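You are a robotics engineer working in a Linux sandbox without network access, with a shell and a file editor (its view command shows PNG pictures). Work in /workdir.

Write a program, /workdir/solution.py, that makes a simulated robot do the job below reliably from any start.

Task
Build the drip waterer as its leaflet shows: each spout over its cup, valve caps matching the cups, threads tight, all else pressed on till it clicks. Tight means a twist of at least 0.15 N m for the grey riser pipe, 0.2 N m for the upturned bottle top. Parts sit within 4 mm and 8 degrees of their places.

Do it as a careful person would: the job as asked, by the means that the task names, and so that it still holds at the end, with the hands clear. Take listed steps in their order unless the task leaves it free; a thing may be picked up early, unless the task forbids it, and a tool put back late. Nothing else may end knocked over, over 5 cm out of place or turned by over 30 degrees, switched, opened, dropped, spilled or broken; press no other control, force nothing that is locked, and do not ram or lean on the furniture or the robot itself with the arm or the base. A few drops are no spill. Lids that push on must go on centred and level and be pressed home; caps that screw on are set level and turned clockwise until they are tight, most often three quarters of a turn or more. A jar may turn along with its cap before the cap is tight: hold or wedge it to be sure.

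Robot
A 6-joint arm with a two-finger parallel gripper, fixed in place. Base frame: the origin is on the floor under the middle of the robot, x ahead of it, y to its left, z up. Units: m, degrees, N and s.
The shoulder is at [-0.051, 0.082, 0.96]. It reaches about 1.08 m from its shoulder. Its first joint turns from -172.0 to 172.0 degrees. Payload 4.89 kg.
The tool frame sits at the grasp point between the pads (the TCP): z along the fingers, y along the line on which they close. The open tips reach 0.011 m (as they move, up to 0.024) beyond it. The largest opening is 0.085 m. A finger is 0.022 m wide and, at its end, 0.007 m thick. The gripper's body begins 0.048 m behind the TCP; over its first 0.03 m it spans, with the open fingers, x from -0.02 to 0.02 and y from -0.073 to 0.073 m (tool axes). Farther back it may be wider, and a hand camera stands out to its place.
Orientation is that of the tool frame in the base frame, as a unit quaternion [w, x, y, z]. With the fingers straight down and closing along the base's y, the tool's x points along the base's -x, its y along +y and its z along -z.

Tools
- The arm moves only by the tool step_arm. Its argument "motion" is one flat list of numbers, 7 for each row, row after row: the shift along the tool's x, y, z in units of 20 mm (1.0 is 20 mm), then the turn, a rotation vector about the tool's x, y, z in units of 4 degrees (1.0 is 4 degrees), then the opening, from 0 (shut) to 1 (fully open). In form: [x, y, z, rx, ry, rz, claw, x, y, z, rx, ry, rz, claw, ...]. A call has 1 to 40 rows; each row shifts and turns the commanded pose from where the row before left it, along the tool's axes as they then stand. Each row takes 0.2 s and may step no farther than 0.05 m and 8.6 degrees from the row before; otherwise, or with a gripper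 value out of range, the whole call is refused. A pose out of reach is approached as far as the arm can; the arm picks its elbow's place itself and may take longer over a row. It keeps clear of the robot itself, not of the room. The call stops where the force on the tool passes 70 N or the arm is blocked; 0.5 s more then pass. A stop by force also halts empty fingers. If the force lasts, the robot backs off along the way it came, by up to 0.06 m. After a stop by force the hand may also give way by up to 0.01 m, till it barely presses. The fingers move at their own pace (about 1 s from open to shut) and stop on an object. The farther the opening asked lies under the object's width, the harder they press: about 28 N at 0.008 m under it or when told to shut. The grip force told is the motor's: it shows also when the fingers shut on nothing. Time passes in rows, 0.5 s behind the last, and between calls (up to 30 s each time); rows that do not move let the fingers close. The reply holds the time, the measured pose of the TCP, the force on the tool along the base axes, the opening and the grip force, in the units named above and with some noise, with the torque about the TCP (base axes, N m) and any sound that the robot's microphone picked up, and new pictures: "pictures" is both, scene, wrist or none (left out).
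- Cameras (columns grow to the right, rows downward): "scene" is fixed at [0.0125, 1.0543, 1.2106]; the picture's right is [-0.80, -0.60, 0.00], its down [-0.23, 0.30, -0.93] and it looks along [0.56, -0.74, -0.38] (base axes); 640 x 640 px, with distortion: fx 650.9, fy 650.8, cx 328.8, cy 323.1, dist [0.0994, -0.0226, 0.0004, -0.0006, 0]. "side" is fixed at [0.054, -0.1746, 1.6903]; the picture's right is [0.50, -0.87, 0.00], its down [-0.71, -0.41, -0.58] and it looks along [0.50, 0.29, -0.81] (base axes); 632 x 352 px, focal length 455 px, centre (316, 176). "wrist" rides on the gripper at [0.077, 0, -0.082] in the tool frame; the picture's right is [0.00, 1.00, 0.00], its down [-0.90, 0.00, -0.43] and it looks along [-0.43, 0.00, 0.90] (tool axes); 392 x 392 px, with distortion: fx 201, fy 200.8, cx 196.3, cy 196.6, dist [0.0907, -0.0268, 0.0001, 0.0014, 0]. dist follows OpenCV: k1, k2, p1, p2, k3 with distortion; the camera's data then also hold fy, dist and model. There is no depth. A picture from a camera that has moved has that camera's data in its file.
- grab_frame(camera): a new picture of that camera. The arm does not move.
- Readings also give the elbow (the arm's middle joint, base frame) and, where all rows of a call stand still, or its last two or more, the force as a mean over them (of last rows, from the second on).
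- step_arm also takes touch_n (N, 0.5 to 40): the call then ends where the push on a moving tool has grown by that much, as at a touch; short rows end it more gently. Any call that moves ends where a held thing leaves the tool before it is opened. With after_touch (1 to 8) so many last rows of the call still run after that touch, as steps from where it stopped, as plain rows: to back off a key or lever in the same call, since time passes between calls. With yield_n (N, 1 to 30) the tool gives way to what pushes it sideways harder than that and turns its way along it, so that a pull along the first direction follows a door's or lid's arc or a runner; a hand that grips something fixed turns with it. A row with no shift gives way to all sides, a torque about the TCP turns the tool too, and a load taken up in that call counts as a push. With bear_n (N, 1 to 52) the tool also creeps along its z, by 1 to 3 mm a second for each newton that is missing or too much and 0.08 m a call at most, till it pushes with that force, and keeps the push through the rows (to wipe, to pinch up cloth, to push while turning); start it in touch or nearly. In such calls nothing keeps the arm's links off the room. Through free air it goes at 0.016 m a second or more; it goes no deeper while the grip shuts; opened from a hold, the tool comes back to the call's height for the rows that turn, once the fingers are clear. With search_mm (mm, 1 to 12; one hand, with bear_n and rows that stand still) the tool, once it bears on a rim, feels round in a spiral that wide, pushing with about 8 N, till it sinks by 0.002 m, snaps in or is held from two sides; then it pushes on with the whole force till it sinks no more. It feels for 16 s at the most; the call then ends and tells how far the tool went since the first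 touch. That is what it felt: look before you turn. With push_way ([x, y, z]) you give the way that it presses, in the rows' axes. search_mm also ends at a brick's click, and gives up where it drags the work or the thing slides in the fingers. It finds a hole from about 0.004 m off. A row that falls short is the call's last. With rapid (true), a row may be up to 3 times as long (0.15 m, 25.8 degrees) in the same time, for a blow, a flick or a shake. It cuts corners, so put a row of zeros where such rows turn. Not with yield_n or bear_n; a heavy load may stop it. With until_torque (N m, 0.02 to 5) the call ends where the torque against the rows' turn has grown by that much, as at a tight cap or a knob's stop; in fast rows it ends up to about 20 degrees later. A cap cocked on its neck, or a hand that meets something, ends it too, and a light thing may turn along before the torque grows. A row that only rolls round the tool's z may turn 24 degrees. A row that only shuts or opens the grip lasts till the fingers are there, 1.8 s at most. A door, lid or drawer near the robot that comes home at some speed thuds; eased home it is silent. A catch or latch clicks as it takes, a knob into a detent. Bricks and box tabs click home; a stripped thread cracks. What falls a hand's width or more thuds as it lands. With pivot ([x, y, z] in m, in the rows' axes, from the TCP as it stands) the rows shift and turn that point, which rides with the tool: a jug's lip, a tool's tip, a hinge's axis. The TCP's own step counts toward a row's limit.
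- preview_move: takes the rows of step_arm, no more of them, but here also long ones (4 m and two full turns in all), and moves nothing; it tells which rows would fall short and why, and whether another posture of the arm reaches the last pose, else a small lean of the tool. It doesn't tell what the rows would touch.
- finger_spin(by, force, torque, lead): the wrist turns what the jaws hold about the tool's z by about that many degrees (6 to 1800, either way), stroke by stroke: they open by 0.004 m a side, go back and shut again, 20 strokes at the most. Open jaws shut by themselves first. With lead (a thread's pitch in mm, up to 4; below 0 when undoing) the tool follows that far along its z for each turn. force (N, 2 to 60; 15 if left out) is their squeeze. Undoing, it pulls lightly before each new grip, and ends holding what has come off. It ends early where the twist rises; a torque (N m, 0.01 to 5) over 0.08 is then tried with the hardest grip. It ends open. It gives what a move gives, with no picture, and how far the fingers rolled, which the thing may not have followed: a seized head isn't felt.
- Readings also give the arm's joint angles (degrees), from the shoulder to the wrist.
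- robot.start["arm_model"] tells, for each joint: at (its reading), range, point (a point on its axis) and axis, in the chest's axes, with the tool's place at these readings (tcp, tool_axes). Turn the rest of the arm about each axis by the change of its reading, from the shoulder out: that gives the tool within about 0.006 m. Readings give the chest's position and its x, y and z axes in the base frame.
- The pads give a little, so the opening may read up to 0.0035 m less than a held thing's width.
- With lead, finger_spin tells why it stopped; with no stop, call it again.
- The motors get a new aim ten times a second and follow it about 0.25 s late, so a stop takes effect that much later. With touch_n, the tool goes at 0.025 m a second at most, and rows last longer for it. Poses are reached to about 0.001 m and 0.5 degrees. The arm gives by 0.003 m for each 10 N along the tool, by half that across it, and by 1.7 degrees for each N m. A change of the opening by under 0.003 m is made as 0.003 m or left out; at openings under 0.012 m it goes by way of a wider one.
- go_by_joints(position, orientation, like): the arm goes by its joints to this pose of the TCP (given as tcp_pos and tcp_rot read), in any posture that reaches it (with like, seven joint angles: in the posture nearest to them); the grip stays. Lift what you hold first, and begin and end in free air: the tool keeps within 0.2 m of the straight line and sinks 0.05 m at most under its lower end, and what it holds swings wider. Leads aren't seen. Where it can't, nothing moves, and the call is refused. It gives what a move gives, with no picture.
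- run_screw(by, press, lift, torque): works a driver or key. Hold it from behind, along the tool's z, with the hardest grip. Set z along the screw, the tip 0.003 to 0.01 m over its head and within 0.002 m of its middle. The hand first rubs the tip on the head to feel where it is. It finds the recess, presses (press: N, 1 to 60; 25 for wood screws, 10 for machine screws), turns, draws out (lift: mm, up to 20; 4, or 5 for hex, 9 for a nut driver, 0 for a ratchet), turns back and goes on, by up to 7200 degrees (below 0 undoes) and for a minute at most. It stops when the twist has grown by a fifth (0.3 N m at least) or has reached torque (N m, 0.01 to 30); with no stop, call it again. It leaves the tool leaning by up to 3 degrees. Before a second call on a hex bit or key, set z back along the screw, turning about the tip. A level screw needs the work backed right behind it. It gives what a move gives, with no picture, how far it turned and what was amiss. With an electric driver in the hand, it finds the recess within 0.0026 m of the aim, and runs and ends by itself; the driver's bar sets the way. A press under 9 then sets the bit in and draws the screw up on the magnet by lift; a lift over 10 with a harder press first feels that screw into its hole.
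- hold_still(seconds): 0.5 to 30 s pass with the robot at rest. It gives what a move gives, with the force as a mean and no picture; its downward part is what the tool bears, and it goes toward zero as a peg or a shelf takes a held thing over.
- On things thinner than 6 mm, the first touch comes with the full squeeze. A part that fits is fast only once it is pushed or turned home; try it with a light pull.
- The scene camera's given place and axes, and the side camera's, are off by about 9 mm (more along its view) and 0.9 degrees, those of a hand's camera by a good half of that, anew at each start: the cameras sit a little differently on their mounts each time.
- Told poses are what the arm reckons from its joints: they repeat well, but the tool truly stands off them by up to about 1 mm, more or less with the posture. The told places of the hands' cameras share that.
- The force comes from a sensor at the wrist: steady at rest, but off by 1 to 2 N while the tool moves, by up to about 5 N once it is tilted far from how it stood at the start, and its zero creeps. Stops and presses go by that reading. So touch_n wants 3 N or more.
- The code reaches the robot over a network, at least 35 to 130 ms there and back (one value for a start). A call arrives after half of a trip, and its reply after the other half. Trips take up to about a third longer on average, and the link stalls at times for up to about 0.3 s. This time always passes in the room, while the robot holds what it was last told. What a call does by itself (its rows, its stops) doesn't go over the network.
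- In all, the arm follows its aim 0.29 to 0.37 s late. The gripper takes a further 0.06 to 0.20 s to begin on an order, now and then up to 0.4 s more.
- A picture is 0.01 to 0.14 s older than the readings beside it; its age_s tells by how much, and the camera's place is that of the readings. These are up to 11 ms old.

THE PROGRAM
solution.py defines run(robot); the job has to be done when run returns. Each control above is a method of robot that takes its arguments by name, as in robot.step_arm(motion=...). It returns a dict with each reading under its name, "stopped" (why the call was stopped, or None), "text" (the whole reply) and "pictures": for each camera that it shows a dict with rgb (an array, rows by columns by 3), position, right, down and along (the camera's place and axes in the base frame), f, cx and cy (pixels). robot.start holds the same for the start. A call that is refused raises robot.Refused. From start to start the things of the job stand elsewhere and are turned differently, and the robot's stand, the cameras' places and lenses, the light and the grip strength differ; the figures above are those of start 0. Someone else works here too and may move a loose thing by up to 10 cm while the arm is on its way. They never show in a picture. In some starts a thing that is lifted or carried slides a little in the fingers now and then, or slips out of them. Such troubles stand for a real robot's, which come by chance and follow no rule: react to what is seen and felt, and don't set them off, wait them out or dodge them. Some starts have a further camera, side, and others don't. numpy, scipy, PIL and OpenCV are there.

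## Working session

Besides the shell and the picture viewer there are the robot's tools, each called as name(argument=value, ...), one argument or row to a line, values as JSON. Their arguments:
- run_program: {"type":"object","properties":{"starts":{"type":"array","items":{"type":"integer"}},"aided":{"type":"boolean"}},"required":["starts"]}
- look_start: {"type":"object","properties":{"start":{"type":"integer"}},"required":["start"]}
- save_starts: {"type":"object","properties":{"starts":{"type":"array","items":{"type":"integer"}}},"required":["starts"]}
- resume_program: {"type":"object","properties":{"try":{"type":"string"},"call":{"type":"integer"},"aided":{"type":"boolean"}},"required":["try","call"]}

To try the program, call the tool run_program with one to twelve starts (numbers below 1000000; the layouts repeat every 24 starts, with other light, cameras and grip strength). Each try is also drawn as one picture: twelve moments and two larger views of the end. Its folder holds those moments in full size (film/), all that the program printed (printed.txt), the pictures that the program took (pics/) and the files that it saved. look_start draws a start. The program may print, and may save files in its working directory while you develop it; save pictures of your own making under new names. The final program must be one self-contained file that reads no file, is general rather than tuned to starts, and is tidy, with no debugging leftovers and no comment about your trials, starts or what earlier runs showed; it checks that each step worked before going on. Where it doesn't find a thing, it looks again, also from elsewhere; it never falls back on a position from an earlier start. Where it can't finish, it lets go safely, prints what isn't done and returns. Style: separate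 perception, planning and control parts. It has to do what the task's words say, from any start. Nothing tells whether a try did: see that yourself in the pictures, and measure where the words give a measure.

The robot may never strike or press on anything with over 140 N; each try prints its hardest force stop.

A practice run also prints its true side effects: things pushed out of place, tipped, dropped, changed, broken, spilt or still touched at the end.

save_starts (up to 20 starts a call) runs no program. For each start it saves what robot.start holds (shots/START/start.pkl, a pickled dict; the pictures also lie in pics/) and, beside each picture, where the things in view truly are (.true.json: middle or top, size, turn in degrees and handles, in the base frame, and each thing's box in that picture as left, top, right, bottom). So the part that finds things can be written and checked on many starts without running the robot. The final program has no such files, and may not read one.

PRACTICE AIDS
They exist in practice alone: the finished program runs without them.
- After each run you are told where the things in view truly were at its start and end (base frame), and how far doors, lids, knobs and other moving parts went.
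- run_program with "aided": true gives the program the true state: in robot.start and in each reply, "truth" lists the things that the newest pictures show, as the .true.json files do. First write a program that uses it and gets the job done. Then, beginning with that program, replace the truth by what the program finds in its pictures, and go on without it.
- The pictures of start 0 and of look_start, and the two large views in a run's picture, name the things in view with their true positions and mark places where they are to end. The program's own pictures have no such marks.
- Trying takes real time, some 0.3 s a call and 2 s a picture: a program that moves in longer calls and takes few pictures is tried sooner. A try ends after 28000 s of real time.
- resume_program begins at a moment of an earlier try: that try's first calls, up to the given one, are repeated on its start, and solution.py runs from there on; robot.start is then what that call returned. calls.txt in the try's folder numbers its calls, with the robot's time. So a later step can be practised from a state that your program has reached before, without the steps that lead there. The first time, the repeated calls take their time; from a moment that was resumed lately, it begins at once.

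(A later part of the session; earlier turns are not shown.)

```bash
cd /workdir; cat src/a_geometry.py src/a2_shapes.py src/b_models.py
```

```text
"""Builds the drip waterer of the leaflet with a six-joint arm and its wrist camera.

The file runs from the general to the particular: geometry, models of the parts and of the
robot, perception, planning, control and, last, the job itself. Lengths are in metres, angles
in degrees unless a name says otherwise, and poses are 4 x 4 matrices in the robot's base frame.
"""
import functools
import heapq
import itertools
from collections import namedtuple

import cv2
import numpy as np
from scipy.spatial.transform import Rotation

# ======================================================================================
# Geometry
# ======================================================================================

X, Y, Z = np.eye(3)


def unit(v):
    v = np.asarray(v, float)
    return v / (np.linalg.norm(v, axis=-1, keepdims=True) + 1e-12)


def wrap(angle):
    return (angle + 180.0) % 360.0 - 180.0


def shift(x=0.0, y=0.0, z=0.0):
    pose = np.eye(4)
    pose[:3, 3] = x, y, z
    return pose


def turn(axis, angle):
    pose = np.eye(4)
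    pose[:3, :3] = cv2.Rodrigues(np.radians(angle) * np.asarray(axis, float))[0]
    return pose


def twist(v):
    """The pose of a shift v[:3] and a rotation vector v[3:] in radians."""
    pose = shift(*v[:3])
    pose[:3, :3] = cv2.Rodrigues(np.array(v[3:], float))[0]
    return pose


def inverse(pose):
    out = np.eye(4)
    out[:3, :3] = pose[:3, :3].T
    out[:3, 3] = -pose[:3, 3] @ pose[:3, :3]
    return out


def apply(pose, points):
    return np.asarray(points, float) @ pose[:3, :3].T + pose[:3, 3]


def rotation_vector(pose):
    return np.degrees(Rotation.from_matrix(pose[:3, :3]).as_rotvec())


def heading(v):
    return float(np.degrees(np.arctan2(v[1], v[0])))


def angle_between(u, v):
    return float(np.degrees(np.arccos(np.clip(unit(u) @ unit(v), -1, 1))))


def gap(a, b):
    """The distance and the angle between two poses."""
    step = inverse(a) @ b
    return np.linalg.norm(step[:3, 3]), np.linalg.norm(rotation_vector(step))


def blend(a, b, share):
    step = inverse(a) @ b
    return a @ twist(share * np.r_[step[:3, 3], np.radians(rotation_vector(step))])


def along(origin, axis):
    """A pose at origin whose z runs along axis."""
    axis = unit(axis)
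    return shift(*origin) @ turn(Z, heading(axis)) @ turn(Y, angle_between(axis, Z))


def flat(x, y, z, yaw=0.0):
    return shift(x, y, z) @ turn(Z, yaw)


FLIP = turn(Y, 180)


# ======================================================================================
# Shapes: what a model is made of, how far it is from a point and how its outline looks
# ======================================================================================

class Solids:
    """A set of boxes and of cylinders that are round about their own z."""

    def __init__(self, poses=(), halves=(), is_round=()):
        self.poses = np.array(poses, float).reshape(-1, 4, 4)
        self.halves = np.array(halves, float).reshape(-1, 3)
        self.is_round = np.array(is_round, bool)

    @staticmethod
    def join(sets):
        sets = [Solids(), *sets]
        return Solids(*(np.concatenate([getattr(s, key) for s in sets]) for key in ("poses", "halves", "is_round")))

    def moved(self, pose):
        return Solids(pose @ self.poses, self.halves, self.is_round)

    def grown(self, margin):
        return Solids(self.poses, np.maximum(self.halves + margin, 1e-4), self.is_round)

    def only(self, chosen):
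        return Solids(self.poses[chosen], self.halves[chosen], self.is_round[chosen])

    def near(self, point, radius):
        return self.only(self.distances([point])[:, 0] < radius)

    def local(self, points):
        return (np.asarray(points, float)[None] - self.poses[:, None, :3, 3]) @ self.poses[:, :3, :3]

    def distances(self, points):
        """Signed distances, solids by points."""
        q = np.abs(self.local(points))
        q[self.is_round, :, :2] = np.linalg.norm(q[self.is_round, :, :2], axis=2, keepdims=True) * [1, -1]
        q -= self.halves[:, None]
        return np.linalg.norm(np.maximum(q, 0), axis=2) + np.minimum(q.max(axis=2), 0)

    def distance(self, points):
        return self.distances(points).min(axis=0, initial=1.0)

    def hide(self, points, eye):
        """Which of the points the eye cannot see for these solids."""
        if not len(points):
            return np.zeros(0, bool)
        middle = points.mean(axis=0)
        reach = np.linalg.norm(points - middle, axis=1).max() + np.linalg.norm(eye - middle) / 20
        near = self.only(self.distances(np.linspace(middle, eye, 11)).min(axis=1) < reach)
        start = near.local(points)
        ray = near.local([eye]) - start + 1e-9
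        low, high = (-near.halves[:, None] - start) / ray, (near.halves[:, None] - start) / ray
        enter, leave = np.minimum(low, high), np.maximum(low, high)
        s, d = start[near.is_round, :, :2], ray[near.is_round, :, :2]
        a, b = (d * d).sum(axis=2), (s * d).sum(axis=2)
        root = b * b - a * ((s * s).sum(axis=2) - near.halves[near.is_round, :1] ** 2)
        root = np.sign(root) * np.sqrt(np.abs(root))
        enter[near.is_round, :, 0], leave[near.is_round, :, 0] = (-b - root) / a, (-b + root) / a
        return (np.maximum(enter.max(axis=2), 0) < np.minimum(leave.min(axis=2), 1)).any(axis=0)

    def spheres(self):
        """Rows of centre and radius that fill the solids, for collision checks."""
        rows = []
        for pose, half, is_round in zip(self.poses, self.halves, self.is_round):
            radius = max(half.min(), half.max() / 8)
            counts = np.ceil(np.maximum(half - radius, 0) / radius / 0.7 - 1e-6).astype(int) + 1
            grid = np.array(list(itertools.product(*(np.linspace(-1, 1, n) for n in counts))))
            grid *= np.maximum(half - radius, 0)
            if is_round:
                grid[:, :2] *= np.minimum(1, (half[0] - radius) / (np.hypot(*grid[:, :2].T) + 1e-9))[:, None]
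            rows.append(np.c_[apply(pose, grid), np.full(len(grid), radius)])
        return np.concatenate(rows)


def cuboid(x, y, z):
    """The solid that spans the given ranges."""
    low, high = np.array([x, y, z], float).T
    return Solids([shift(*(low + high) / 2)], [np.abs(high - low) / 2], [False])


def rod(start, end, radius):
    start, end = np.asarray(start, float), np.asarray(end, float)
    half = np.linalg.norm(end - start) / 2
    return Solids([along((start + end) / 2, end - start)], [[radius, radius, half]], [True])


class Lathe:
    """A body of revolution about a vertical line; its profile lists (radius, height) from the foot up."""

    def __init__(self, colour, profile, at=(0.0, 0.0), trust=1.0):
        self.colour, self.origin, self.trust = colour, np.array([*at, 0.0]), trust
        self.profile = p = np.array([(0, profile[0][1]), *profile, (0, profile[-1][1])], float)
        step = np.diff(p, axis=0)
        self.lengths = np.linalg.norm(step, axis=1)
        self.normals = np.c_[step[:, 1], -step[:, 0]] / self.lengths[:, None]
        self.solids = Solids.join(rod(self.origin + a[1] * Z, self.origin + b[1] * Z, max(a[0], b[0]) * 0.7
                                      + min(a[0], b[0]) * 0.3) for a, b in zip(p, p[1:]) if b[1] > a[1])
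        counts = np.ceil(self.lengths / 0.004).astype(int)
        self.face = np.repeat(np.arange(len(step)), counts)
        self.samples = np.concatenate([a + d * ((np.arange(n) + 0.5) / n)[:, None]
                                       for a, d, n in zip(p, step, counts)])

    @staticmethod
    def spin(profile_vectors, angle):
        r, z = profile_vectors.T
        return np.c_[r * np.cos(angle), r * np.sin(angle), z]

    def unhidden(self, points, eye):
        probes = points[:, None] + unit(eye - points)[:, None] * np.geomspace(0.002, 0.12, 16)[:, None]
        r, z = self.profile[1:-1].T
        wall = np.interp(probes[..., 2], z + 1e-7 * np.arange(len(z)), r, left=0, right=0)
        return (np.hypot(probes[..., 0], probes[..., 1]) + 0.0005 > wall).all(axis=1)

    def outline(self, eye):
        """Points, tangents (anticlockwise as the eye sees them) and weights of the silhouette and the sharp rims."""
        eye = eye - self.origin
        distance, bearing = np.hypot(eye[0], eye[1]) + 1e-9, np.arctan2(eye[1], eye[0])
        normal = self.normals[self.face]
        cosine = ((self.samples - [0, eye[2]]) * normal).sum(axis=1) / (np.maximum(normal[:, 0], 1e-3) * distance)
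        on = (np.abs(cosine) < 0.97) & (normal[:, 0] > 0.2)
        parts = []
        for side in (1, -1):
            angle = bearing + side * np.arccos(cosine[on])
            parts.append((self.spin(self.samples[on], angle), side * self.spin(normal[on, ::-1] * [-1, 1], angle),
                          np.ones(on.sum())))
        for (r, z), below, above in zip(self.profile[1:-1], self.normals, self.normals[1:]):
            if below[0] * above[1] <= below[1] * above[0]:
                continue
            angle = np.linspace(0, 2 * np.pi, int(np.clip(r / 0.0005, 10, 44)), endpoint=False)
            facing = [n[0] * (distance * np.cos(angle - bearing) - r) + n[1] * (eye[2] - z) > 0 for n in (below, above)]
            weight = (facing[0] != facing[1]) + 0.4 * (facing[0] & facing[1]) * (below @ above < 0.7)
            parts.append((self.spin(np.array([[r, z]] * len(angle)), angle),
                          np.c_[-np.sin(angle), np.cos(angle), 0 * angle] * (2 * facing[1] - 1)[:, None], weight))
        points, tangents, weights = (np.concatenate(column) for column in zip(*parts))
        keep = weights > 0
        keep[keep] = self.unhidden(points[keep], eye)
        return points[keep] + self.origin, tangents[keep], weights[keep] * self.trust

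    def skin(self, eye):
        """Points of the surface that face the eye."""
        eye = eye - self.origin
        rows = np.repeat(np.arange(len(self.face)), 5)
        angle = np.arctan2(eye[1], eye[0]) + np.tile([-2.4, -0.8, 0, 0.8, 2.4], len(self.face))
        points, normals = self.spin(self.samples[rows], angle), self.spin(self.normals[self.face[rows]], angle)
        points = points[(normals * unit(eye - points)).sum(axis=1) > 0.4]
        return points[self.unhidden(points, eye)] + self.origin


class Slab:
    """A box with round holes in its top, given as (x, y, radius); only the rims of its top are traced."""

    def __init__(self, colour, x, y, z, holes=(), trust=1.0, lean=0):
        pose = turn(Y, -lean)
        self.colour, self.solids, self.trust, self.up = colour, cuboid(x, y, z).moved(pose), trust, pose[:3, 2]
        corners = np.array([(x[0], y[0], z[1]), (x[1], y[0], z[1]), (x[1], y[1], z[1]), (x[0], y[1], z[1])])
        points, tangents = [], []
        for a, b in zip(corners, np.roll(corners, -1, axis=0)):
            points.append(np.linspace(a, b, int(np.clip(np.linalg.norm(b - a) / 0.006, 8, 30)))[1:-1])
            tangents.append(np.tile(unit(b - a), (len(points[-1]), 1)))
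        angle = np.linspace(0, 2 * np.pi, 32, endpoint=False)
        grid = np.array([(u, v, z[1]) for u in np.linspace(*x, 14)[1:-1] for v in np.linspace(*y, 8)[1:-1]])
        for u, v, radius in holes:
            points.append(np.c_[u + radius * np.cos(angle), v + radius * np.sin(angle), z[1] + 0 * angle])
            tangents.append(np.c_[np.sin(angle), -np.cos(angle), 0 * angle])
            grid = grid[np.hypot(grid[:, 0] - u, grid[:, 1] - v) > radius + 0.003]
        self.points, self.tangents = apply(pose, np.concatenate(points)), apply(pose, np.concatenate(tangents))
        self.grid = apply(pose, grid)

    def outline(self, eye):
        keep = (np.cross(self.tangents, self.up) * unit(eye - self.points)).sum(axis=1) < 0.02
        return self.points[keep], self.tangents[keep], np.full(keep.sum(), self.trust)

    def skin(self, eye):
        return self.grid


class Tube:
    """A round bar along a path of points."""

    def __init__(self, colour, path, radius, trust=1.0):
        self.colour, self.radius, self.trust = colour, radius, trust
        path = np.array(path, float)
        self.solids = Solids.join(rod(a, b, radius) for a, b in zip(path, path[1:]))
        self.points = np.concatenate([np.linspace(a, b, 2 * n + 1)[1::2] for a, b in zip(path, path[1:])
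                                      for n in [int(np.clip(np.linalg.norm(b - a) / 0.004, 1, 24))]])
        self.tangents = unit(np.gradient(self.points, axis=0))

    def outline(self, eye):
        side = np.cross(self.tangents, unit(eye - self.points))
        keep = np.linalg.norm(side, axis=1) > 0.4
        points, tangents, side = self.points[keep], self.tangents[keep], unit(side[keep]) * self.radius
        return np.r_[points + side, points - side], np.r_[tangents, -tangents], np.full(2 * keep.sum(), self.trust)

    def skin(self, eye):
        return self.points + unit(eye - self.points) * self.radius


# ======================================================================================
# Models of the parts. Each stands on its origin with z up, as it does in the finished waterer.
# ======================================================================================

class Kind:
    """The model of a thing.

    rests: the ways it may rest, as (pose on a level face, [(colour, height) to look for], step of yaws to try).
    grips: where the fingers may take it, as (height on its axis, width there, how far the tips go past it).
    symmetric: turning it about its own z changes nothing.
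    """

    def __init__(self, shapes, rests=(), grips=(), symmetric=True):
        self.shapes, self.grips, self.symmetric = shapes, grips, symmetric
        self.solids = Solids.join(shape.solids for shape in shapes)
        self.spheres = self.solids.spheres() if grips else None
        ends = np.concatenate([apply(pose, [half, -half]) for pose, half in zip(self.solids.poses, self.solids.halves)])
        self.centre = (ends.min(axis=0) + ends.max(axis=0)) / 2
        self.radius = np.linalg.norm(ends - self.centre, axis=1).max()
        self.top = ends[:, 2].max()
        self.width = np.ptp(ends, axis=0)[:2].min()
        self.colours = {shape.colour: Solids.join(s.solids for s in shapes if s.colour == shape.colour)
                        for shape in shapes}
        self.rests = [(shift(*-apply(pose, self.centre)[:2]) @ pose, *search) for pose, *search in rests]


def resting(tilt, height, axis=Y):
    return shift(z=height) @ turn(axis, tilt)


def arc(centre, radii, angles):
    """Points of an ellipse in the x-z plane."""
    angles = np.radians(angles)
    return np.c_[centre[0] + radii[0] * np.cos(angles), 0 * angles, centre[1] + radii[1] * np.sin(angles)]


UPRIGHT = np.eye(4)
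COLOUR_ORDER = ("red", "yellow", "blue", "white")
STATIONS = (-0.095, -0.020, 0.055, 0.130)
CUP_ROW, SPOUT_ROW, VALVE_ROW = -0.0417, 0.018, 0.056
STUD_X, DRAIN_X = -0.165, 0.178
SLATE_TOP, SHOULDER_TOP, PIPE_LENGTH, BOTTLE_LENGTH = 0.018, 0.044, 0.110, 0.125
RACK_TOP, RACK_PEGS = 0.012, (-0.09, -0.03, 0.03, 0.09)


def fitting(x, y, body, stem, top):
    profile = [(body, SLATE_TOP), (body, SHOULDER_TOP), (stem, SHOULDER_TOP), (stem, top)]
    return Lathe("brass", profile, (x, y), trust=0.3)


BASE = Kind([Slab("slate", (-0.2, 0.2), (-0.0785, 0.0785), (0, 0.017), trust=0.15),
             Slab("tray", (-0.1317, 0.1667), (-0.0757, -0.0077), (0.017, 0.026),
                  [(x, CUP_ROW, 0.0214) for x in STATIONS]),
             Tube("copper", [(STUD_X, VALVE_ROW, 0.03), (DRAIN_X, VALVE_ROW, 0.03)], 0.006, trust=0.1),
             *(fitting(x, SPOUT_ROW, 0.0085, 0.003, 0.058) for x in STATIONS),
             *(fitting(x, VALVE_ROW, 0.010, 0.0026, 0.055) for x in STATIONS),
             fitting(STUD_X, VALVE_ROW, 0.016, 0.0073, 0.055), fitting(DRAIN_X, VALVE_ROW, 0.010, 0.005, 0.055)],
            [(UPRIGHT, [("tray", 0.025), ("slate", 0.016)], 4)], symmetric=False)
RACK = Kind([Slab("wood", (-0.040, 0.110), (-0.125, 0.125), (0, RACK_TOP))],
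            [(UPRIGHT, [("wood", 0.011)], 6)], symmetric=False)
BLOCK = Kind([Slab("wood", (-0.030, 0.030), (-0.04, 0.04), (0, 0.030), [(0, 0, 0.0066)]),
              Slab("wood", (-0.115, -0.030), (-0.04, 0.04), (0, 0.012)),
              Lathe("wood", [(0.0106, 0.012), (0.0106, 0.0305)], (-0.078, 0))],
             [(UPRIGHT, [("wood", 0.011)], 6)], symmetric=False)
LEAFLET = Kind([Slab("paper", (0.002, 0.299), (-0.21, 0.21), (-0.004, 0), lean=60),
                *(Slab("paper", (x, 0.205), (-0.21, 0.21), (0, 1.6 * x), trust=0) for x in (0.004, 0.04, 0.08, 0.12))],
               [(UPRIGHT, [("paper", 0.002)], 6)], symmetric=False)


def cup(colour):
    body = [(0.0200, 0), (0.0234, 0.012), (0.0266, 0.024), (0.0270, 0.036), (0.0258, 0.0525)]
    return Kind([Lathe(colour, body), Lathe("plant", [(0.021, 0.0526), (0.020, 0.066), (0.010, 0.074)], trust=0),
                 Tube(colour, arc((0.028, 0.034), (0.014, 0.0125), np.linspace(-85, 85, 6)), 0.003)],
                [(UPRIGHT, [(colour, 0.02), ("plant", 0.062)], 360)], [(0.033, 0.054, 0.009)], symmetric=False)


def cap(colour, radius, height):
    layers = [(colour, 0.012)]
    return Kind([Lathe(colour, [(radius, 0), (radius, height)])], [(UPRIGHT, layers, 360)],
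                [(0.012, 2 * radius, depth) for depth in (0.0085, 0.004)])


SPOUT = Kind([Lathe("black", [(0.0088, 0), (0.0088, 0.026)]),
              Tube("copper", [(0, 0, 0.026), *arc((0.030, 0.075), (0.030, 0.030), np.linspace(180, 0, 9))], 0.005),
              Lathe("black", [(0.004, 0.060), (0.0058, 0.066), (0.0058, 0.075)], (0.060, 0), trust=0.5)],
             [], [(0.037, 0.010, 0.006), (0.05, 0.010, 0.012), (0.068, 0.010, 0.018)], symmetric=False)
PIPE = Kind([Lathe("grey", [(0.016, 0), (0.016, 0.030), (0.012, 0.030), (0.012, 0.0933), (0.014, 0.0933),
                            (0.014, 0.0974), (0.0106, 0.0974), (0.0106, PIPE_LENGTH)])],
            [(UPRIGHT, [("grey", 0.015), ("grey", 0.085)], 360), (resting(92.7, 0.0175), [("grey", 0.016)], 10)],
            [(height, 0.024, depth) for height in (0.074, 0.056) for depth in (0.013, 0.008, 0.004)])
STRAINER = Kind([Lathe("steel", [(0.005, 0), (0.005, 0.0246)]),
                 Lathe("orange", [(0.0083, 0.0246), (0.0083, 0.041)])],
                [(UPRIGHT, [("orange", 0.033)], 360), (resting(84, 0.005), [("orange", 0.008)], 15)],
                [(0.034, 0.0166, depth) for depth in (0.007, 0.002)])
BOTTLE = Kind([Lathe("green", [(0.015, 0), (0.015, 0.022), (0.0205, 0.034), (0.0255, 0.046), (0.0285, 0.058),
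                               (0.0285, BOTTLE_LENGTH)])],
              [(resting(0, 0.012), [("green", 0.06), ("green", 0.12)], 360),
               (resting(90, 0.0285), [("green", 0.028)], 10)],
              [(height, 0.057, depth) for height in (0.085, 0.105, 0.070) for depth in (0.016, 0.008)])
LID = Kind([Lathe("green", [(0.025, 0), (0.025, 0.0055), (0.030, 0.0055), (0.030, 0.0105), (0.009, 0.014),
                            (0.009, 0.030)])],
           [(UPRIGHT, [("green", 0.009)], 360)], [(0.024, 0.018, depth) for depth in (0.008, 0.004)])


# How a part joins the waterer. entry: the height over its seat at which it can first touch anything;
# play: the most by which it stands over its seat once it has slid on; torque: the least twist of a thread.
Joint = namedtuple("Joint", "fixing entry play torque", defaults=[0.0])


def leaflet_steps():
    """The parts in the leaflet's order, as (name, kind, place in the frame of the base, joint)."""
    stations = list(zip(COLOUR_ORDER, STATIONS))
    riser = flat(STUD_X, VALVE_ROW, SHOULDER_TOP)
    bottle = riser @ shift(z=0.098)
    return [*((f"{colour} cup", cup(colour), flat(x, CUP_ROW, SLATE_TOP, -60), Joint("rest", 0.008, 0.003))
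              for colour, x in stations),
            *((f"{colour} valve cap", cap(colour, 0.0113, 0.021), flat(x, VALVE_ROW, SHOULDER_TOP),
               Joint("press", 0.011, 0.005)) for colour, x in stations),
            *((f"{colour} cup's spout", SPOUT, flat(x, SPOUT_ROW, SHOULDER_TOP, -90), Joint("push", 0.014, 0.006))
              for colour, x in stations),
            ("drain cap", cap("black", 0.010, 0.020), flat(DRAIN_X, VALVE_ROW, SHOULDER_TOP), Joint("press", 0.011, 0.005)),
            ("riser pipe", PIPE, riser, Joint("screw", 0.011, 0.008, 0.15)),
            ("strainer", STRAINER, riser @ shift(z=0.085), Joint("rest", 0.025, 0.005)),
            ("bottle top", BOTTLE, bottle, Joint("screw", 0.028, 0.0105, 0.2)),
            ("lid", LID, bottle @ shift(z=0.118), Joint("press", 0.007, 0.004))]
```

```bash
cd /workdir; cat src/c_arm.py src/d_view.py src/e_perceive.py
```

```text
# ======================================================================================
# Model of the robot
# ======================================================================================

SHOULDER = np.array([0.06, 0.0, 0.96])
UPPER_ARM, FOREARM, WRIST_SIDE, WRIST_LINK, HAND_LENGTH = 0.425, 0.392, 0.134, 0.100, 0.242
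JOINT_RANGE = np.array([[-165, 165], [-90, 108], [12, 152], [-60, 268], [22, 158], [-171, 171]])
MAX_OPENING = 0.085


def arm_frames(q):
    """The elbow, the two wrist points, the normal of the arm's plane and the tool's pose."""
    q1, q2, q3, q4, q5, q6 = np.radians(q)
    out, normal = np.array([np.cos(q1), np.sin(q1), 0]), np.array([-np.sin(q1), np.cos(q1), 0])
    elbow = SHOULDER + UPPER_ARM * (np.sin(q2) * out + np.cos(q2) * Z)
    wrist = elbow + FOREARM * (np.sin(q2 + q3) * out + np.cos(q2 + q3) * Z)
    slope = q2 + q3 - q4
    link = np.cos(slope) * out - np.sin(slope) * Z
    centre = wrist + WRIST_SIDE * normal + WRIST_LINK * link
    z = np.cos(q5) * normal + np.sin(q5) * np.cross(normal, link)
    x = -np.cos(q6) * link - np.sin(q6) * np.cross(z, link)
    tool = np.eye(4)
    tool[:3] = np.c_[x, np.cross(z, x), z, centre + HAND_LENGTH * z]
    return elbow, wrist, centre, normal, tool


def joints_for(tool):
    """The joint angles of a tool pose with the elbow up, or None if it is out of range."""
    x, z = tool[:3, 0], tool[:3, 2]
    centre = tool[:3, 3] - HAND_LENGTH * z - SHOULDER
    radius = np.hypot(centre[0], centre[1])
    if radius < WRIST_SIDE + 0.06:
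        return None
    q1 = np.arctan2(centre[1], centre[0]) - np.arcsin(WRIST_SIDE / radius)
    out, normal = np.array([np.cos(q1), np.sin(q1), 0]), np.array([-np.sin(q1), np.cos(q1), 0])
    slope = np.arctan2(-(z @ out), -z[2])
    link = np.cos(slope) * out - np.sin(slope) * Z
    wrist = centre - WRIST_LINK * link
    a, b = wrist @ out, wrist[2]
    cosine = (a * a + b * b - UPPER_ARM ** 2 - FOREARM ** 2) / (2 * UPPER_ARM * FOREARM)
    if abs(cosine) > 1:
        return None
    q3 = np.arccos(cosine)
    q2 = np.arctan2(a, b) - np.arctan2(FOREARM * np.sin(q3), UPPER_ARM + FOREARM * cosine)
    q6 = np.arctan2(link @ tool[:3, 1], -(link @ x))
    q = np.degrees([q1, q2, q3, q2 + q3 - slope, np.arccos(np.clip(z @ normal, -1, 1)), q6])
    return q if np.all((q > JOINT_RANGE[:, 0]) & (q < JOINT_RANGE[:, 1])) else None


CAMERA_MOUNT = shift(0.07694, -0.00007, -0.08134) @ turn(Y, -25.48) @ turn(Z, 90)


def tip_reach(opening):
    """How far the fingertips stand beyond the tool's point."""
    return np.sqrt(0.0575 ** 2 - (opening / 2 - 0.0057) ** 2) - 0.033


def link(start, end, width, thickness):
    """A flat link of a finger between two (y, z) points of the tool frame."""
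    (y0, z0), (y1, z1) = start, end
    pose = shift(0, (y0 + y1) / 2, (z0 + z1) / 2) @ turn(X, -np.degrees(np.arctan2(y1 - y0, z1 - z0)))
    return Solids([pose], [[width / 2, thickness / 2, (np.hypot(y1 - y0, z1 - z0) + thickness) / 2]], [False])


@functools.lru_cache(maxsize=None)
def hand_solids(opening_mm):
    """The gripper without its camera, in the tool frame."""
    inner, tip = opening_mm / 2000, tip_reach(opening_mm / 1000)
    knuckle = np.array([inner + 0.0075, tip - 0.0445])
    joint = knuckle + [0.018, -0.0065]
    swing = np.arctan2(0.037, 0.044) - np.arctan2(knuckle[0] - 0.0132, knuckle[1] + 0.0775) - 0.119
    crank = np.array([0.0306 + 0.0317 * np.cos(swing), -0.0835 + 0.0317 * np.sin(swing)])
    finger = Solids.join([cuboid((-0.011, 0.011), (inner, inner + 0.0075), (tip - 0.0375, tip)),
                          link(knuckle + [0.001, 0.020], joint, 0.016, 0.012),
                          link(knuckle, (0.0132, -0.0775), 0.039, 0.013),
                          link(joint, crank, 0.027, 0.013), link(crank, (0.0306, -0.0835), 0.027, 0.013)])
    return Solids.join([finger, finger.moved(turn(Z, 180)), cuboid((-0.02, 0.02), (-0.04, 0.04), (-0.1, -0.063)),
                        rod(-0.16 * Z, -0.08 * Z, 0.04)])


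@functools.lru_cache(maxsize=None)
def hand_spheres(opening_mm):
    """The gripper with its camera and bracket, in the tool frame."""
    extras = [(0.083, 0, -0.094, 0.027), (0.056, 0, -0.11, 0.016), (0, 0, -0.165, 0.046), (0, 0, -0.2, 0.046),
              *((-0.044, y, z, 0.019) for y in (-0.01, 0.01) for z in (-0.082, -0.102))]
    return np.r_[hand_solids(opening_mm).spheres(), extras]


def arm_spheres(q):
    """The wrist, the forearm and the elbow."""
    elbow, wrist, centre, normal, tool = arm_frames(q)
    bend = wrist + WRIST_SIDE * normal
    chains = [(elbow, wrist, 9, 0.055), (elbow, elbow + 0.14 * normal, 3, 0.075), (wrist, bend, 4, 0.055),
              (bend - 0.15 * (centre - bend), centre, 3, 0.055), (centre, centre - 0.02 * tool[:3, 2], 2, 0.055)]
    return np.concatenate([np.c_[np.linspace(a, b, n), np.full(n, r)] for a, b, n, r in chains])


# ======================================================================================
# Perception
# ======================================================================================

TABLE_RGB = np.array([0.665, 0.75, 0.833])

# Hue, saturation and brightness (the table's is 0.83) as (low, high, softness), in light balanced on the table.
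COLOURS = {
    "table": ((198, 220, 8), (0.16, 0.32, 0.04), (0.3, 9, 0.15)),
    "red": ((346, 367, 8), (0.38, 1, 0.15), (0.2, 9, 0.1)),
    "orange": ((18, 30, 6), (0.58, 1, 0.2), (0.68, 9, 0.2)),
    "yellow": ((43, 62, 4), (0.42, 1, 0.18), (0.25, 9, 0.1)),
    "green": ((115, 172, 15), (0.2, 1, 0.08), (0.33, 9, 0.12)),
    "blue": ((213, 232, 5), (0.46, 1, 0.14), (0.2, 9, 0.1)),
    "white": ((0, 360, 1), (0, 0.09, 0.06), (0.7, 9, 0.3)),
    "grey": ((0, 360, 1), (0, 0.12, 0.04), (0.35, 0.8, 0.15)),
    "steel": ((0, 360, 1), (0, 0.13, 0.04), (0, 9, 0.1)),
    "paper": ((0, 360, 1), (0, 0.12, 0.04), (0.2, 9, 0.15)),
    "black": ((0, 360, 1), (0, 0.5, 0.15), (0, 0.36, 0.16)),
    "slate": ((0, 360, 1), (0, 0.15, 0.06), (0.2, 0.52, 0.12)),
    "plant": ((0, 360, 1), (0, 1, 0.1), (0, 0.38, 0.18)),
    "tray": ((28, 38, 4), (0.27, 0.55, 0.1), (0.7, 9, 0.2)),
    "wood": ((12, 27, 4), (0.25, 0.7, 0.1), (0.3, 9, 0.15)),
    "brass": ((35, 55, 8), (0.25, 1, 0.15), (0.2, 9, 0.1)),
    "copper": ((14, 28, 6), (0.3, 1, 0.15), (0.3, 9, 0.1)),
}


def told_pose(picture):
    u, _, vt = np.linalg.svd(np.array([picture["right"], picture["down"], picture["along"]], float).T)
    pose = shift(*picture["position"])
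    pose[:3, :3] = u @ vt
    return pose


def sample(image, pixels, interpolation=cv2.INTER_LINEAR):
    """The image's values at a grid or a list of pixels."""
    count = pixels.size // 2
    grid = np.resize(pixels.astype(np.float32), (count // 256 + 1, 256, 2))
    values = cv2.remap(image, grid, None, interpolation, borderMode=cv2.BORDER_REPLICATE)
    return values.reshape(-1, *image.shape[2:])[:count].reshape(pixels.shape[:-1] + image.shape[2:])


class Camera:
    """The wrist camera: its lens, and what is learnt about its mount and its colours."""

    def __init__(self, picture):
        self.matrix = np.array([[picture["f"], 0, picture["cx"]], [0, picture.get("fy", picture["f"]), picture["cy"]],
                                [0, 0, 1]], float)
        self.distortion = np.array(picture.get("dist", np.zeros(5)), float)
        self.size = np.array(picture["rgb"].shape[1::-1])
        self.correction = np.eye(4)
        self.table_tints = []

    def pixels(self, points):
        """Where points of the camera's frame show; those far outside the view go far outside the picture."""
        depth = np.maximum(points[..., 2], 1e-4)
        x, y = points[..., 0] / depth, points[..., 1] / depth
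        r2 = np.minimum(x * x + y * y, 2.5)
        k1, k2, p1, p2, k3 = self.distortion
        gain = 1 + r2 * (k1 + r2 * (k2 + r2 * k3))
        u, v = x * gain + 2 * p1 * x * y + p2 * (r2 + 2 * x * x), y * gain + p1 * (r2 + 2 * y * y) + 2 * p2 * x * y
        pixels = np.stack([u, v], axis=-1) * self.matrix.diagonal()[:2] + self.matrix[:2, 2]
        return np.where((r2 < 2.5)[..., None], pixels, -1000.0)

    def inside(self, pixels, border=4):
        return ((pixels > border) & (pixels < self.size - 1 - border)).all(axis=-1)

    @functools.lru_cache(maxsize=None)
    def past_hand(self, opening_mm):
        """A mask of the pixels that surely look past the gripper."""
        grid = np.stack(np.meshgrid(*(np.linspace(0, n - 1, n // 4) for n in self.size)), axis=-1)
        rays = cv2.undistortPoints(grid.reshape(-1, 1, 2), self.matrix, self.distortion).reshape(-1, 2)
        far = apply(CAMERA_MOUNT, 0.2 * np.c_[rays, np.ones(len(rays))])
        hidden = hand_solids(opening_mm).grown(0.005).hide(far, CAMERA_MOUNT[:3, 3])
        return cv2.resize((~hidden).reshape(grid.shape[:2]).astype(np.float32), tuple(self.size))


class View:
    """One picture of the wrist camera."""

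    def __init__(self, camera, picture, opening):
        self.camera, self.told, self.opening_mm = camera, told_pose(picture), round(opening * 1000)
        self.tool = self.told @ inverse(CAMERA_MOUNT)
        self.hand = hand_solids(self.opening_mm).grown(0.0012).moved(self.tool)
        self.rgb = picture["rgb"]
        small = cv2.resize(self.rgb, None, fx=0.25, fy=0.25, interpolation=cv2.INTER_AREA).astype(np.float32) + 1
        self.light, self.tints = small[..., 1], np.log(small / small[..., 1:2])
        self.note_table_tint()

    def table_pixels(self, tint):
        return (np.linalg.norm(self.tints - tint, axis=2) < 0.05) & (self.light > 60)

    def note_table_tint(self):
        """The table is the bluest of the large faces."""
        blueness = np.where(self.light > 60, self.tints[..., 2] - self.tints[..., 0], -1)
        table = np.abs(blueness - np.percentile(blueness, 92)) < 0.02
        for _ in range(3):
            table = self.table_pixels(np.median(self.tints[table], axis=0)) if table.any() else table
        if table.mean() > 0.15 or not self.camera.table_tints:
            self.camera.table_tints.append(np.median(self.tints[table], axis=0))

    def gains(self):
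        """A coarse map of the gains that give the table its known colour, in light and in shade."""
        tint = np.median(self.camera.table_tints, axis=0)
        table = cv2.erode(self.table_pixels(tint).astype(np.float32), np.ones((3, 3)))
        light = (np.sum(table * self.light) + 50 * 180) / (table.sum() + 50)
        for spread in (16, 5):
            lit, share = (cv2.GaussianBlur(image, (0, 0), spread) for image in (table * self.light, table))
            light = (lit + 0.04 * light) / (share + 0.04)
        return (TABLE_RGB / np.exp(tint) / light[..., None]).astype(np.float32)

    def image(self):
        return cv2.GaussianBlur(self.rgb.astype(np.float32), (0, 0), 0.6)

    @property
    def pose(self):
        return self.told @ self.camera.correction

    @property
    def eye(self):
        return self.pose[:3, 3]

    def project(self, points):
        return self.camera.pixels(apply(inverse(self.pose), points))

    def likeness(self, colour, pixels):
        """From 0 to 1, how well the picture shows that colour at these pixels."""
        rgb = sample(self.image, pixels) * sample(self.gains, pixels / 4 - 0.5)
        hsv = cv2.cvtColor(rgb.reshape(1, -1, 3), cv2.COLOR_RGB2HSV).reshape(rgb.shape)
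        ranges = np.array(COLOURS[colour], np.float32)
        off = hsv - ranges[:, :2].mean(axis=1)
        off[..., 0] = wrap(off[..., 0])
        return np.clip(1 - (np.abs(off) - (ranges[:, 1] - ranges[:, 0]) / 2) / ranges[:, 2], 0, 1).prod(axis=-1)

    def across(self, points, tangents):
        """The pixels of outline points, the outline's run there and its outward normal."""
        pixels = self.project(points)
        run = unit(self.project(points + 1e-4 * tangents) - pixels)
        return pixels, run, run[:, ::-1] * [-1, 1]

    def borders(self, points, tangents, reach, colours):
        """Like edges, for the places where each point's colour ends."""
        pixels, _, normal = self.across(points, tangents)
        steps = np.arange(-reach - 3, reach + 3.1)
        probes = pixels[:, None] + normal[:, None] * steps[:, None]
        profile = np.zeros(probes.shape[:2])
        for colour in set(colours):
            profile[colours == colour] = self.likeness(colour, probes[colours == colour])
        sums = np.cumsum(profile, axis=1)
        drops = (2 * sums[:, 3:-3] - sums[:, :-6] - sums[:, 6:]) / 3
        best = np.argmax(drops + 0.1 * (sums[:, 3:-3] - 0.5 * steps[3:-3]) - 0.02 * np.abs(steps[3:-3]), axis=1)
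        offset = steps[best + 3] + 0.5
        return pixels + normal * offset[:, None], normal, offset, np.maximum(drops[np.arange(len(best)), best], 0)

    def edges(self, points, tangents, reach):
        """The nearest strong edge across each outline point: its pixel, the normal, its distance and a weight."""
        pixels, run, normal = self.across(points, tangents)
        steps = np.arange(-reach - 1, reach + 1.01, 0.25)
        probes = pixels[:, None] + normal[:, None] * steps[:, None]
        profile = sum(sample(self.image, probes + k * run[:, None], cv2.INTER_CUBIC) for k in (-1, 0, 1)) / 3
        slope, steps = np.linalg.norm(profile[:, 4:] - profile[:, :-4], axis=2), steps[2:-2]
        peak = slope[:, 1:-1] * (slope[:, 1:-1] >= np.maximum(slope[:, 2:], slope[:, :-2]))
        best = np.argmax(peak * np.exp(-(steps[1:-1] / reach) ** 2), axis=1)
        rows = np.arange(len(points))
        before, at, after = (slope[rows, best + k] for k in range(3))
        offset = steps[best + 1] + np.clip((before - after) / (before - 2 * at + after - 1e-9) / 8, -0.25, 0.25)
        return pixels + normal * offset[:, None], normal, offset, np.clip((peak[rows, best] - 3) / 10, 0, 1)


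class Thing:
    """A part or a piece of furniture, with its pose and how well the pictures bore that out."""

    def __init__(self, name, kind, place=None, joint=None):
        self.name, self.kind, self.place, self.joint = name, kind, place, joint
        self.pose, self.quality, self.fixed = None, 0.0, False

    @property
    def solids(self):
        return self.kind.solids.moved(self.pose)

    @property
    def centre(self):
        return apply(self.pose, self.kind.centre)


def visible(kind, pose, view, others, trace):
    """For each shape, what trace(shape, eye) gives, kept where the view shows it, in the model's frame."""
    back = inverse(pose)
    eye = apply(back, view.eye)
    screen = Solids.join([others, view.hand]).moved(back)
    found = []
    for shape in kind.shapes:
        columns = trace(shape, eye)
        keep = view.camera.inside(view.project(apply(pose, columns[0])))
        rest = Solids.join([screen, *(s.solids for s in kind.shapes if s is not shape)])
        keep[keep] = ~rest.hide(columns[0][keep] + 0.003 * unit(eye - columns[0][keep]), eye)
        found.append([column[keep] for column in columns])
    return found


def outline(kind, pose, view, others):
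    """The points of the outline that the view shows, with their tangents, weights and colours."""
    traced = visible(kind, pose, view, others, lambda shape, eye: shape.outline(eye))
    colours = np.repeat([shape.colour for shape in kind.shapes], [len(row[0]) for row in traced])
    points, tangents, weights = (np.concatenate(column) for column in zip(*traced))
    return [column[weights > 0] for column in (points, tangents, weights, colours)]


def skin(kind, pose, view, others):
    traced = visible(kind, pose, view, others, lambda shape, eye: [shape.skin(eye)])
    return [(shape.colour, points) for shape, (points,) in zip(kind.shapes, traced) if len(points)]


SLIDING = np.eye(6)[[0, 1, 5]]
LEVEL = np.eye(6)[[0, 1, 2, 5]]
FREE = np.eye(6)


def fit(kind, pose, views, others, freedom, reaches=(3, 2, 1.5), calibrate=False, by_colour=False):
    """Moves the model, by the twists in freedom about its centre, till its outline lies on the pictures' edges.

    With calibrate the correction of the camera's mount is fitted along with it. With by_colour the
    borders of the model's colours stand in for the edges: they are less exact, but found from afar.
    """
    camera, count = views[0].camera, len(freedom) + 6 * calibrate
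    stiffness = np.r_[np.abs(freedom) @ [1e4, 1e4, 1e4, 10, 10, 10], [1e4, 1e4, 1e4, 1e3, 1e3, 1e3] * calibrate]

    def changed(x):
        centre = shift(*apply(pose, kind.centre))
        moved = centre @ twist(x[:len(freedom)] @ freedom) @ inverse(centre) @ pose
        return moved, camera.correction @ twist(x[len(freedom):]) if calibrate else camera.correction

    def misses(x):
        moved, correction = changed(x)
        return np.concatenate([((camera.pixels(apply(inverse(view.told @ correction) @ moved, points)) - edge)
                                * normal).sum(axis=1) for view, points, edge, normal, _ in found])

    traced, traced_at = None, pose
    for reach in reaches:
        if traced is None or gap(pose, traced_at)[0] > 0.004 or gap(pose, traced_at)[1] > 3:
            traced, traced_at = [(view, *outline(kind, pose, view, others)) for view in views], pose
        found = []
        for view, points, tangents, weights, colours in traced:
            if len(points):
                placed = apply(pose, points), tangents @ pose[:3, :3].T, reach
                edge, normal, _, strength = view.borders(*placed, colours) if by_colour else view.edges(*placed)
                found.append((view, points, edge, normal, weights * strength))
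        if not found:
            break
        miss, x = misses(np.zeros(count)), np.zeros(count)
        slopes = np.stack([(misses(step) - miss) / 1e-5 for step in np.eye(count) * 1e-5], axis=1)
        trust = np.concatenate([row[-1] for row in found]) * (np.abs(slopes).max(axis=1) < 1e5)
        for scale in reach * np.array([1, 0.6, 0.4, 0.25, 0.2, 0.2]):
            weight = trust / (1 + ((miss + slopes @ x) / scale) ** 2)
            x = -np.linalg.solve(slopes.T @ (slopes * weight[:, None]) + np.diag(stiffness), slopes.T @ (weight * miss))
        pose, camera.correction = changed(x)
    return pose


def agreement(kind, pose, views, others):
    """The share of the outline that lies on edges, the share of the skin in its colour, and how much shows."""
    edge_sum = edge_count = colour_sum = colour_count = 0.0
    for view in views:
        points, tangents, weights, _ = outline(kind, pose, view, others)
        if len(points):
            _, _, offset, strength = view.edges(apply(pose, points), tangents @ pose[:3, :3].T, 3)
            edge_sum += weights @ (np.minimum(2 * strength, 1) * np.exp(-(offset / 1.2) ** 2))
            edge_count += weights.sum()
        for colour, points in skin(kind, pose, view, others):
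            colour_sum += view.likeness(colour, view.project(apply(pose, points))).sum()
            colour_count += len(points)
    return edge_sum / (edge_count + 1e-9), colour_sum / (colour_count + 1e-9), edge_count


class PlanView:
    """Maps of where a colour lies at a given height, fused from several views."""

    def __init__(self, views, low, high, cell):
        self.views, self.cell, self.sighted, self.shares = views, cell, {}, {}
        axes = (np.arange(a, b, cell) for a, b in zip(low, high))
        self.grid = np.stack(np.meshgrid(*axes, [0.0], indexing="ij"), axis=-1)[:, :, 0]

    def sightings(self, z):
        """For each view the cells that it shows, their pixels and their weights."""
        if z not in self.sighted:
            points, rows = self.grid + z * Z, []
            for view in self.views:
                pixels = view.project(points).astype(np.float32)
                seen = view.camera.inside(pixels) & (sample(view.camera.past_hand(view.opening_mm), pixels) > 0.99)
                if seen.any():
                    distance = np.linalg.norm(view.eye - points[seen], axis=1)
                    rows.append((view, seen, pixels[seen], (view.eye[2] - z) ** 2 / distance ** 4))
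            self.sighted = {z: rows}
        return self.sighted[z]

    def share(self, colour, z):
        if (colour, z) not in self.shares:
            total, weights = np.zeros((2, *self.grid.shape[:2]), np.float32)
            for view, seen, pixels, weight in self.sightings(z):
                total[seen] += weight * view.likeness(colour, pixels)
                weights[seen] += weight
            self.shares[colour, z] = total / (weights + 1e-6)
        return self.shares[colour, z]

    def slim_share(self, colour, z, width):
        """The same without the patches that are too broad for a thing of that width."""
        if (colour, z, width) not in self.shares:
            size = int((1.3 * width + 0.015) / self.cell) | 1
            self.shares[colour, z, width] = cv2.morphologyEx(self.share(colour, z), cv2.MORPH_TOPHAT, np.ones((size, size)))
        return self.shares[colour, z, width]

    def matches(self, kind, pose, layers, level):
        """A map of how well the model, so turned and on a face at that level, fits the colours."""
        reach = np.ceil((kind.radius + 0.015) / self.cell)
        steps = np.arange(-reach, reach + 1) * self.cell
        window = np.stack(np.meshgrid(steps, steps, [0.0], indexing="ij"), axis=-1).reshape(-1, 3)
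        score = 1.0
        for colour, height in layers:
            distance = kind.colours[colour].moved(pose).distance(window + height * Z).reshape(len(steps), -1)
            inside, around = distance < 0.001, (distance > 0.006) & (distance < 0.015)
            kernel = inside / inside.sum() - 0.8 * around / around.sum()
            slim = self.slim_share(colour, level + height, kind.width)
            response = cv2.filter2D(slim, -1, kernel, borderType=cv2.BORDER_CONSTANT)
            score = score * np.maximum(response, 0) ** (1 / len(layers))
        return score

    def candidates(self, kind, rests, level, taken, count):
        """The poses that fit the colours best, the best first."""
        found = []
        for rest, layers, yaw_step in rests:
            poses = [turn(Z, yaw) @ rest for yaw in np.arange(0, 360, yaw_step)]
            scores = np.array([self.matches(kind, pose, layers, level) for pose in poses])
            best = scores.max(axis=0)
            cells = best > 0.08
            best[cells] *= taken.distance(self.grid[cells] + (level + layers[0][1]) * Z) > 0
            peaks = (best == cv2.dilate(best, np.ones((9, 9)))) & (best > 0.08)
            for i, j in np.argwhere(peaks)[np.argsort(-best[peaks])[:count]]:
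                k = scores[:, i, j].argmax()
                for pose in [poses[k], poses[k - len(poses) // 2]][:len(poses)]:
                    found.append((best[i, j], shift(*self.grid[i, j] + level * Z) @ pose))
        return sorted(found, key=lambda row: -row[0])
```

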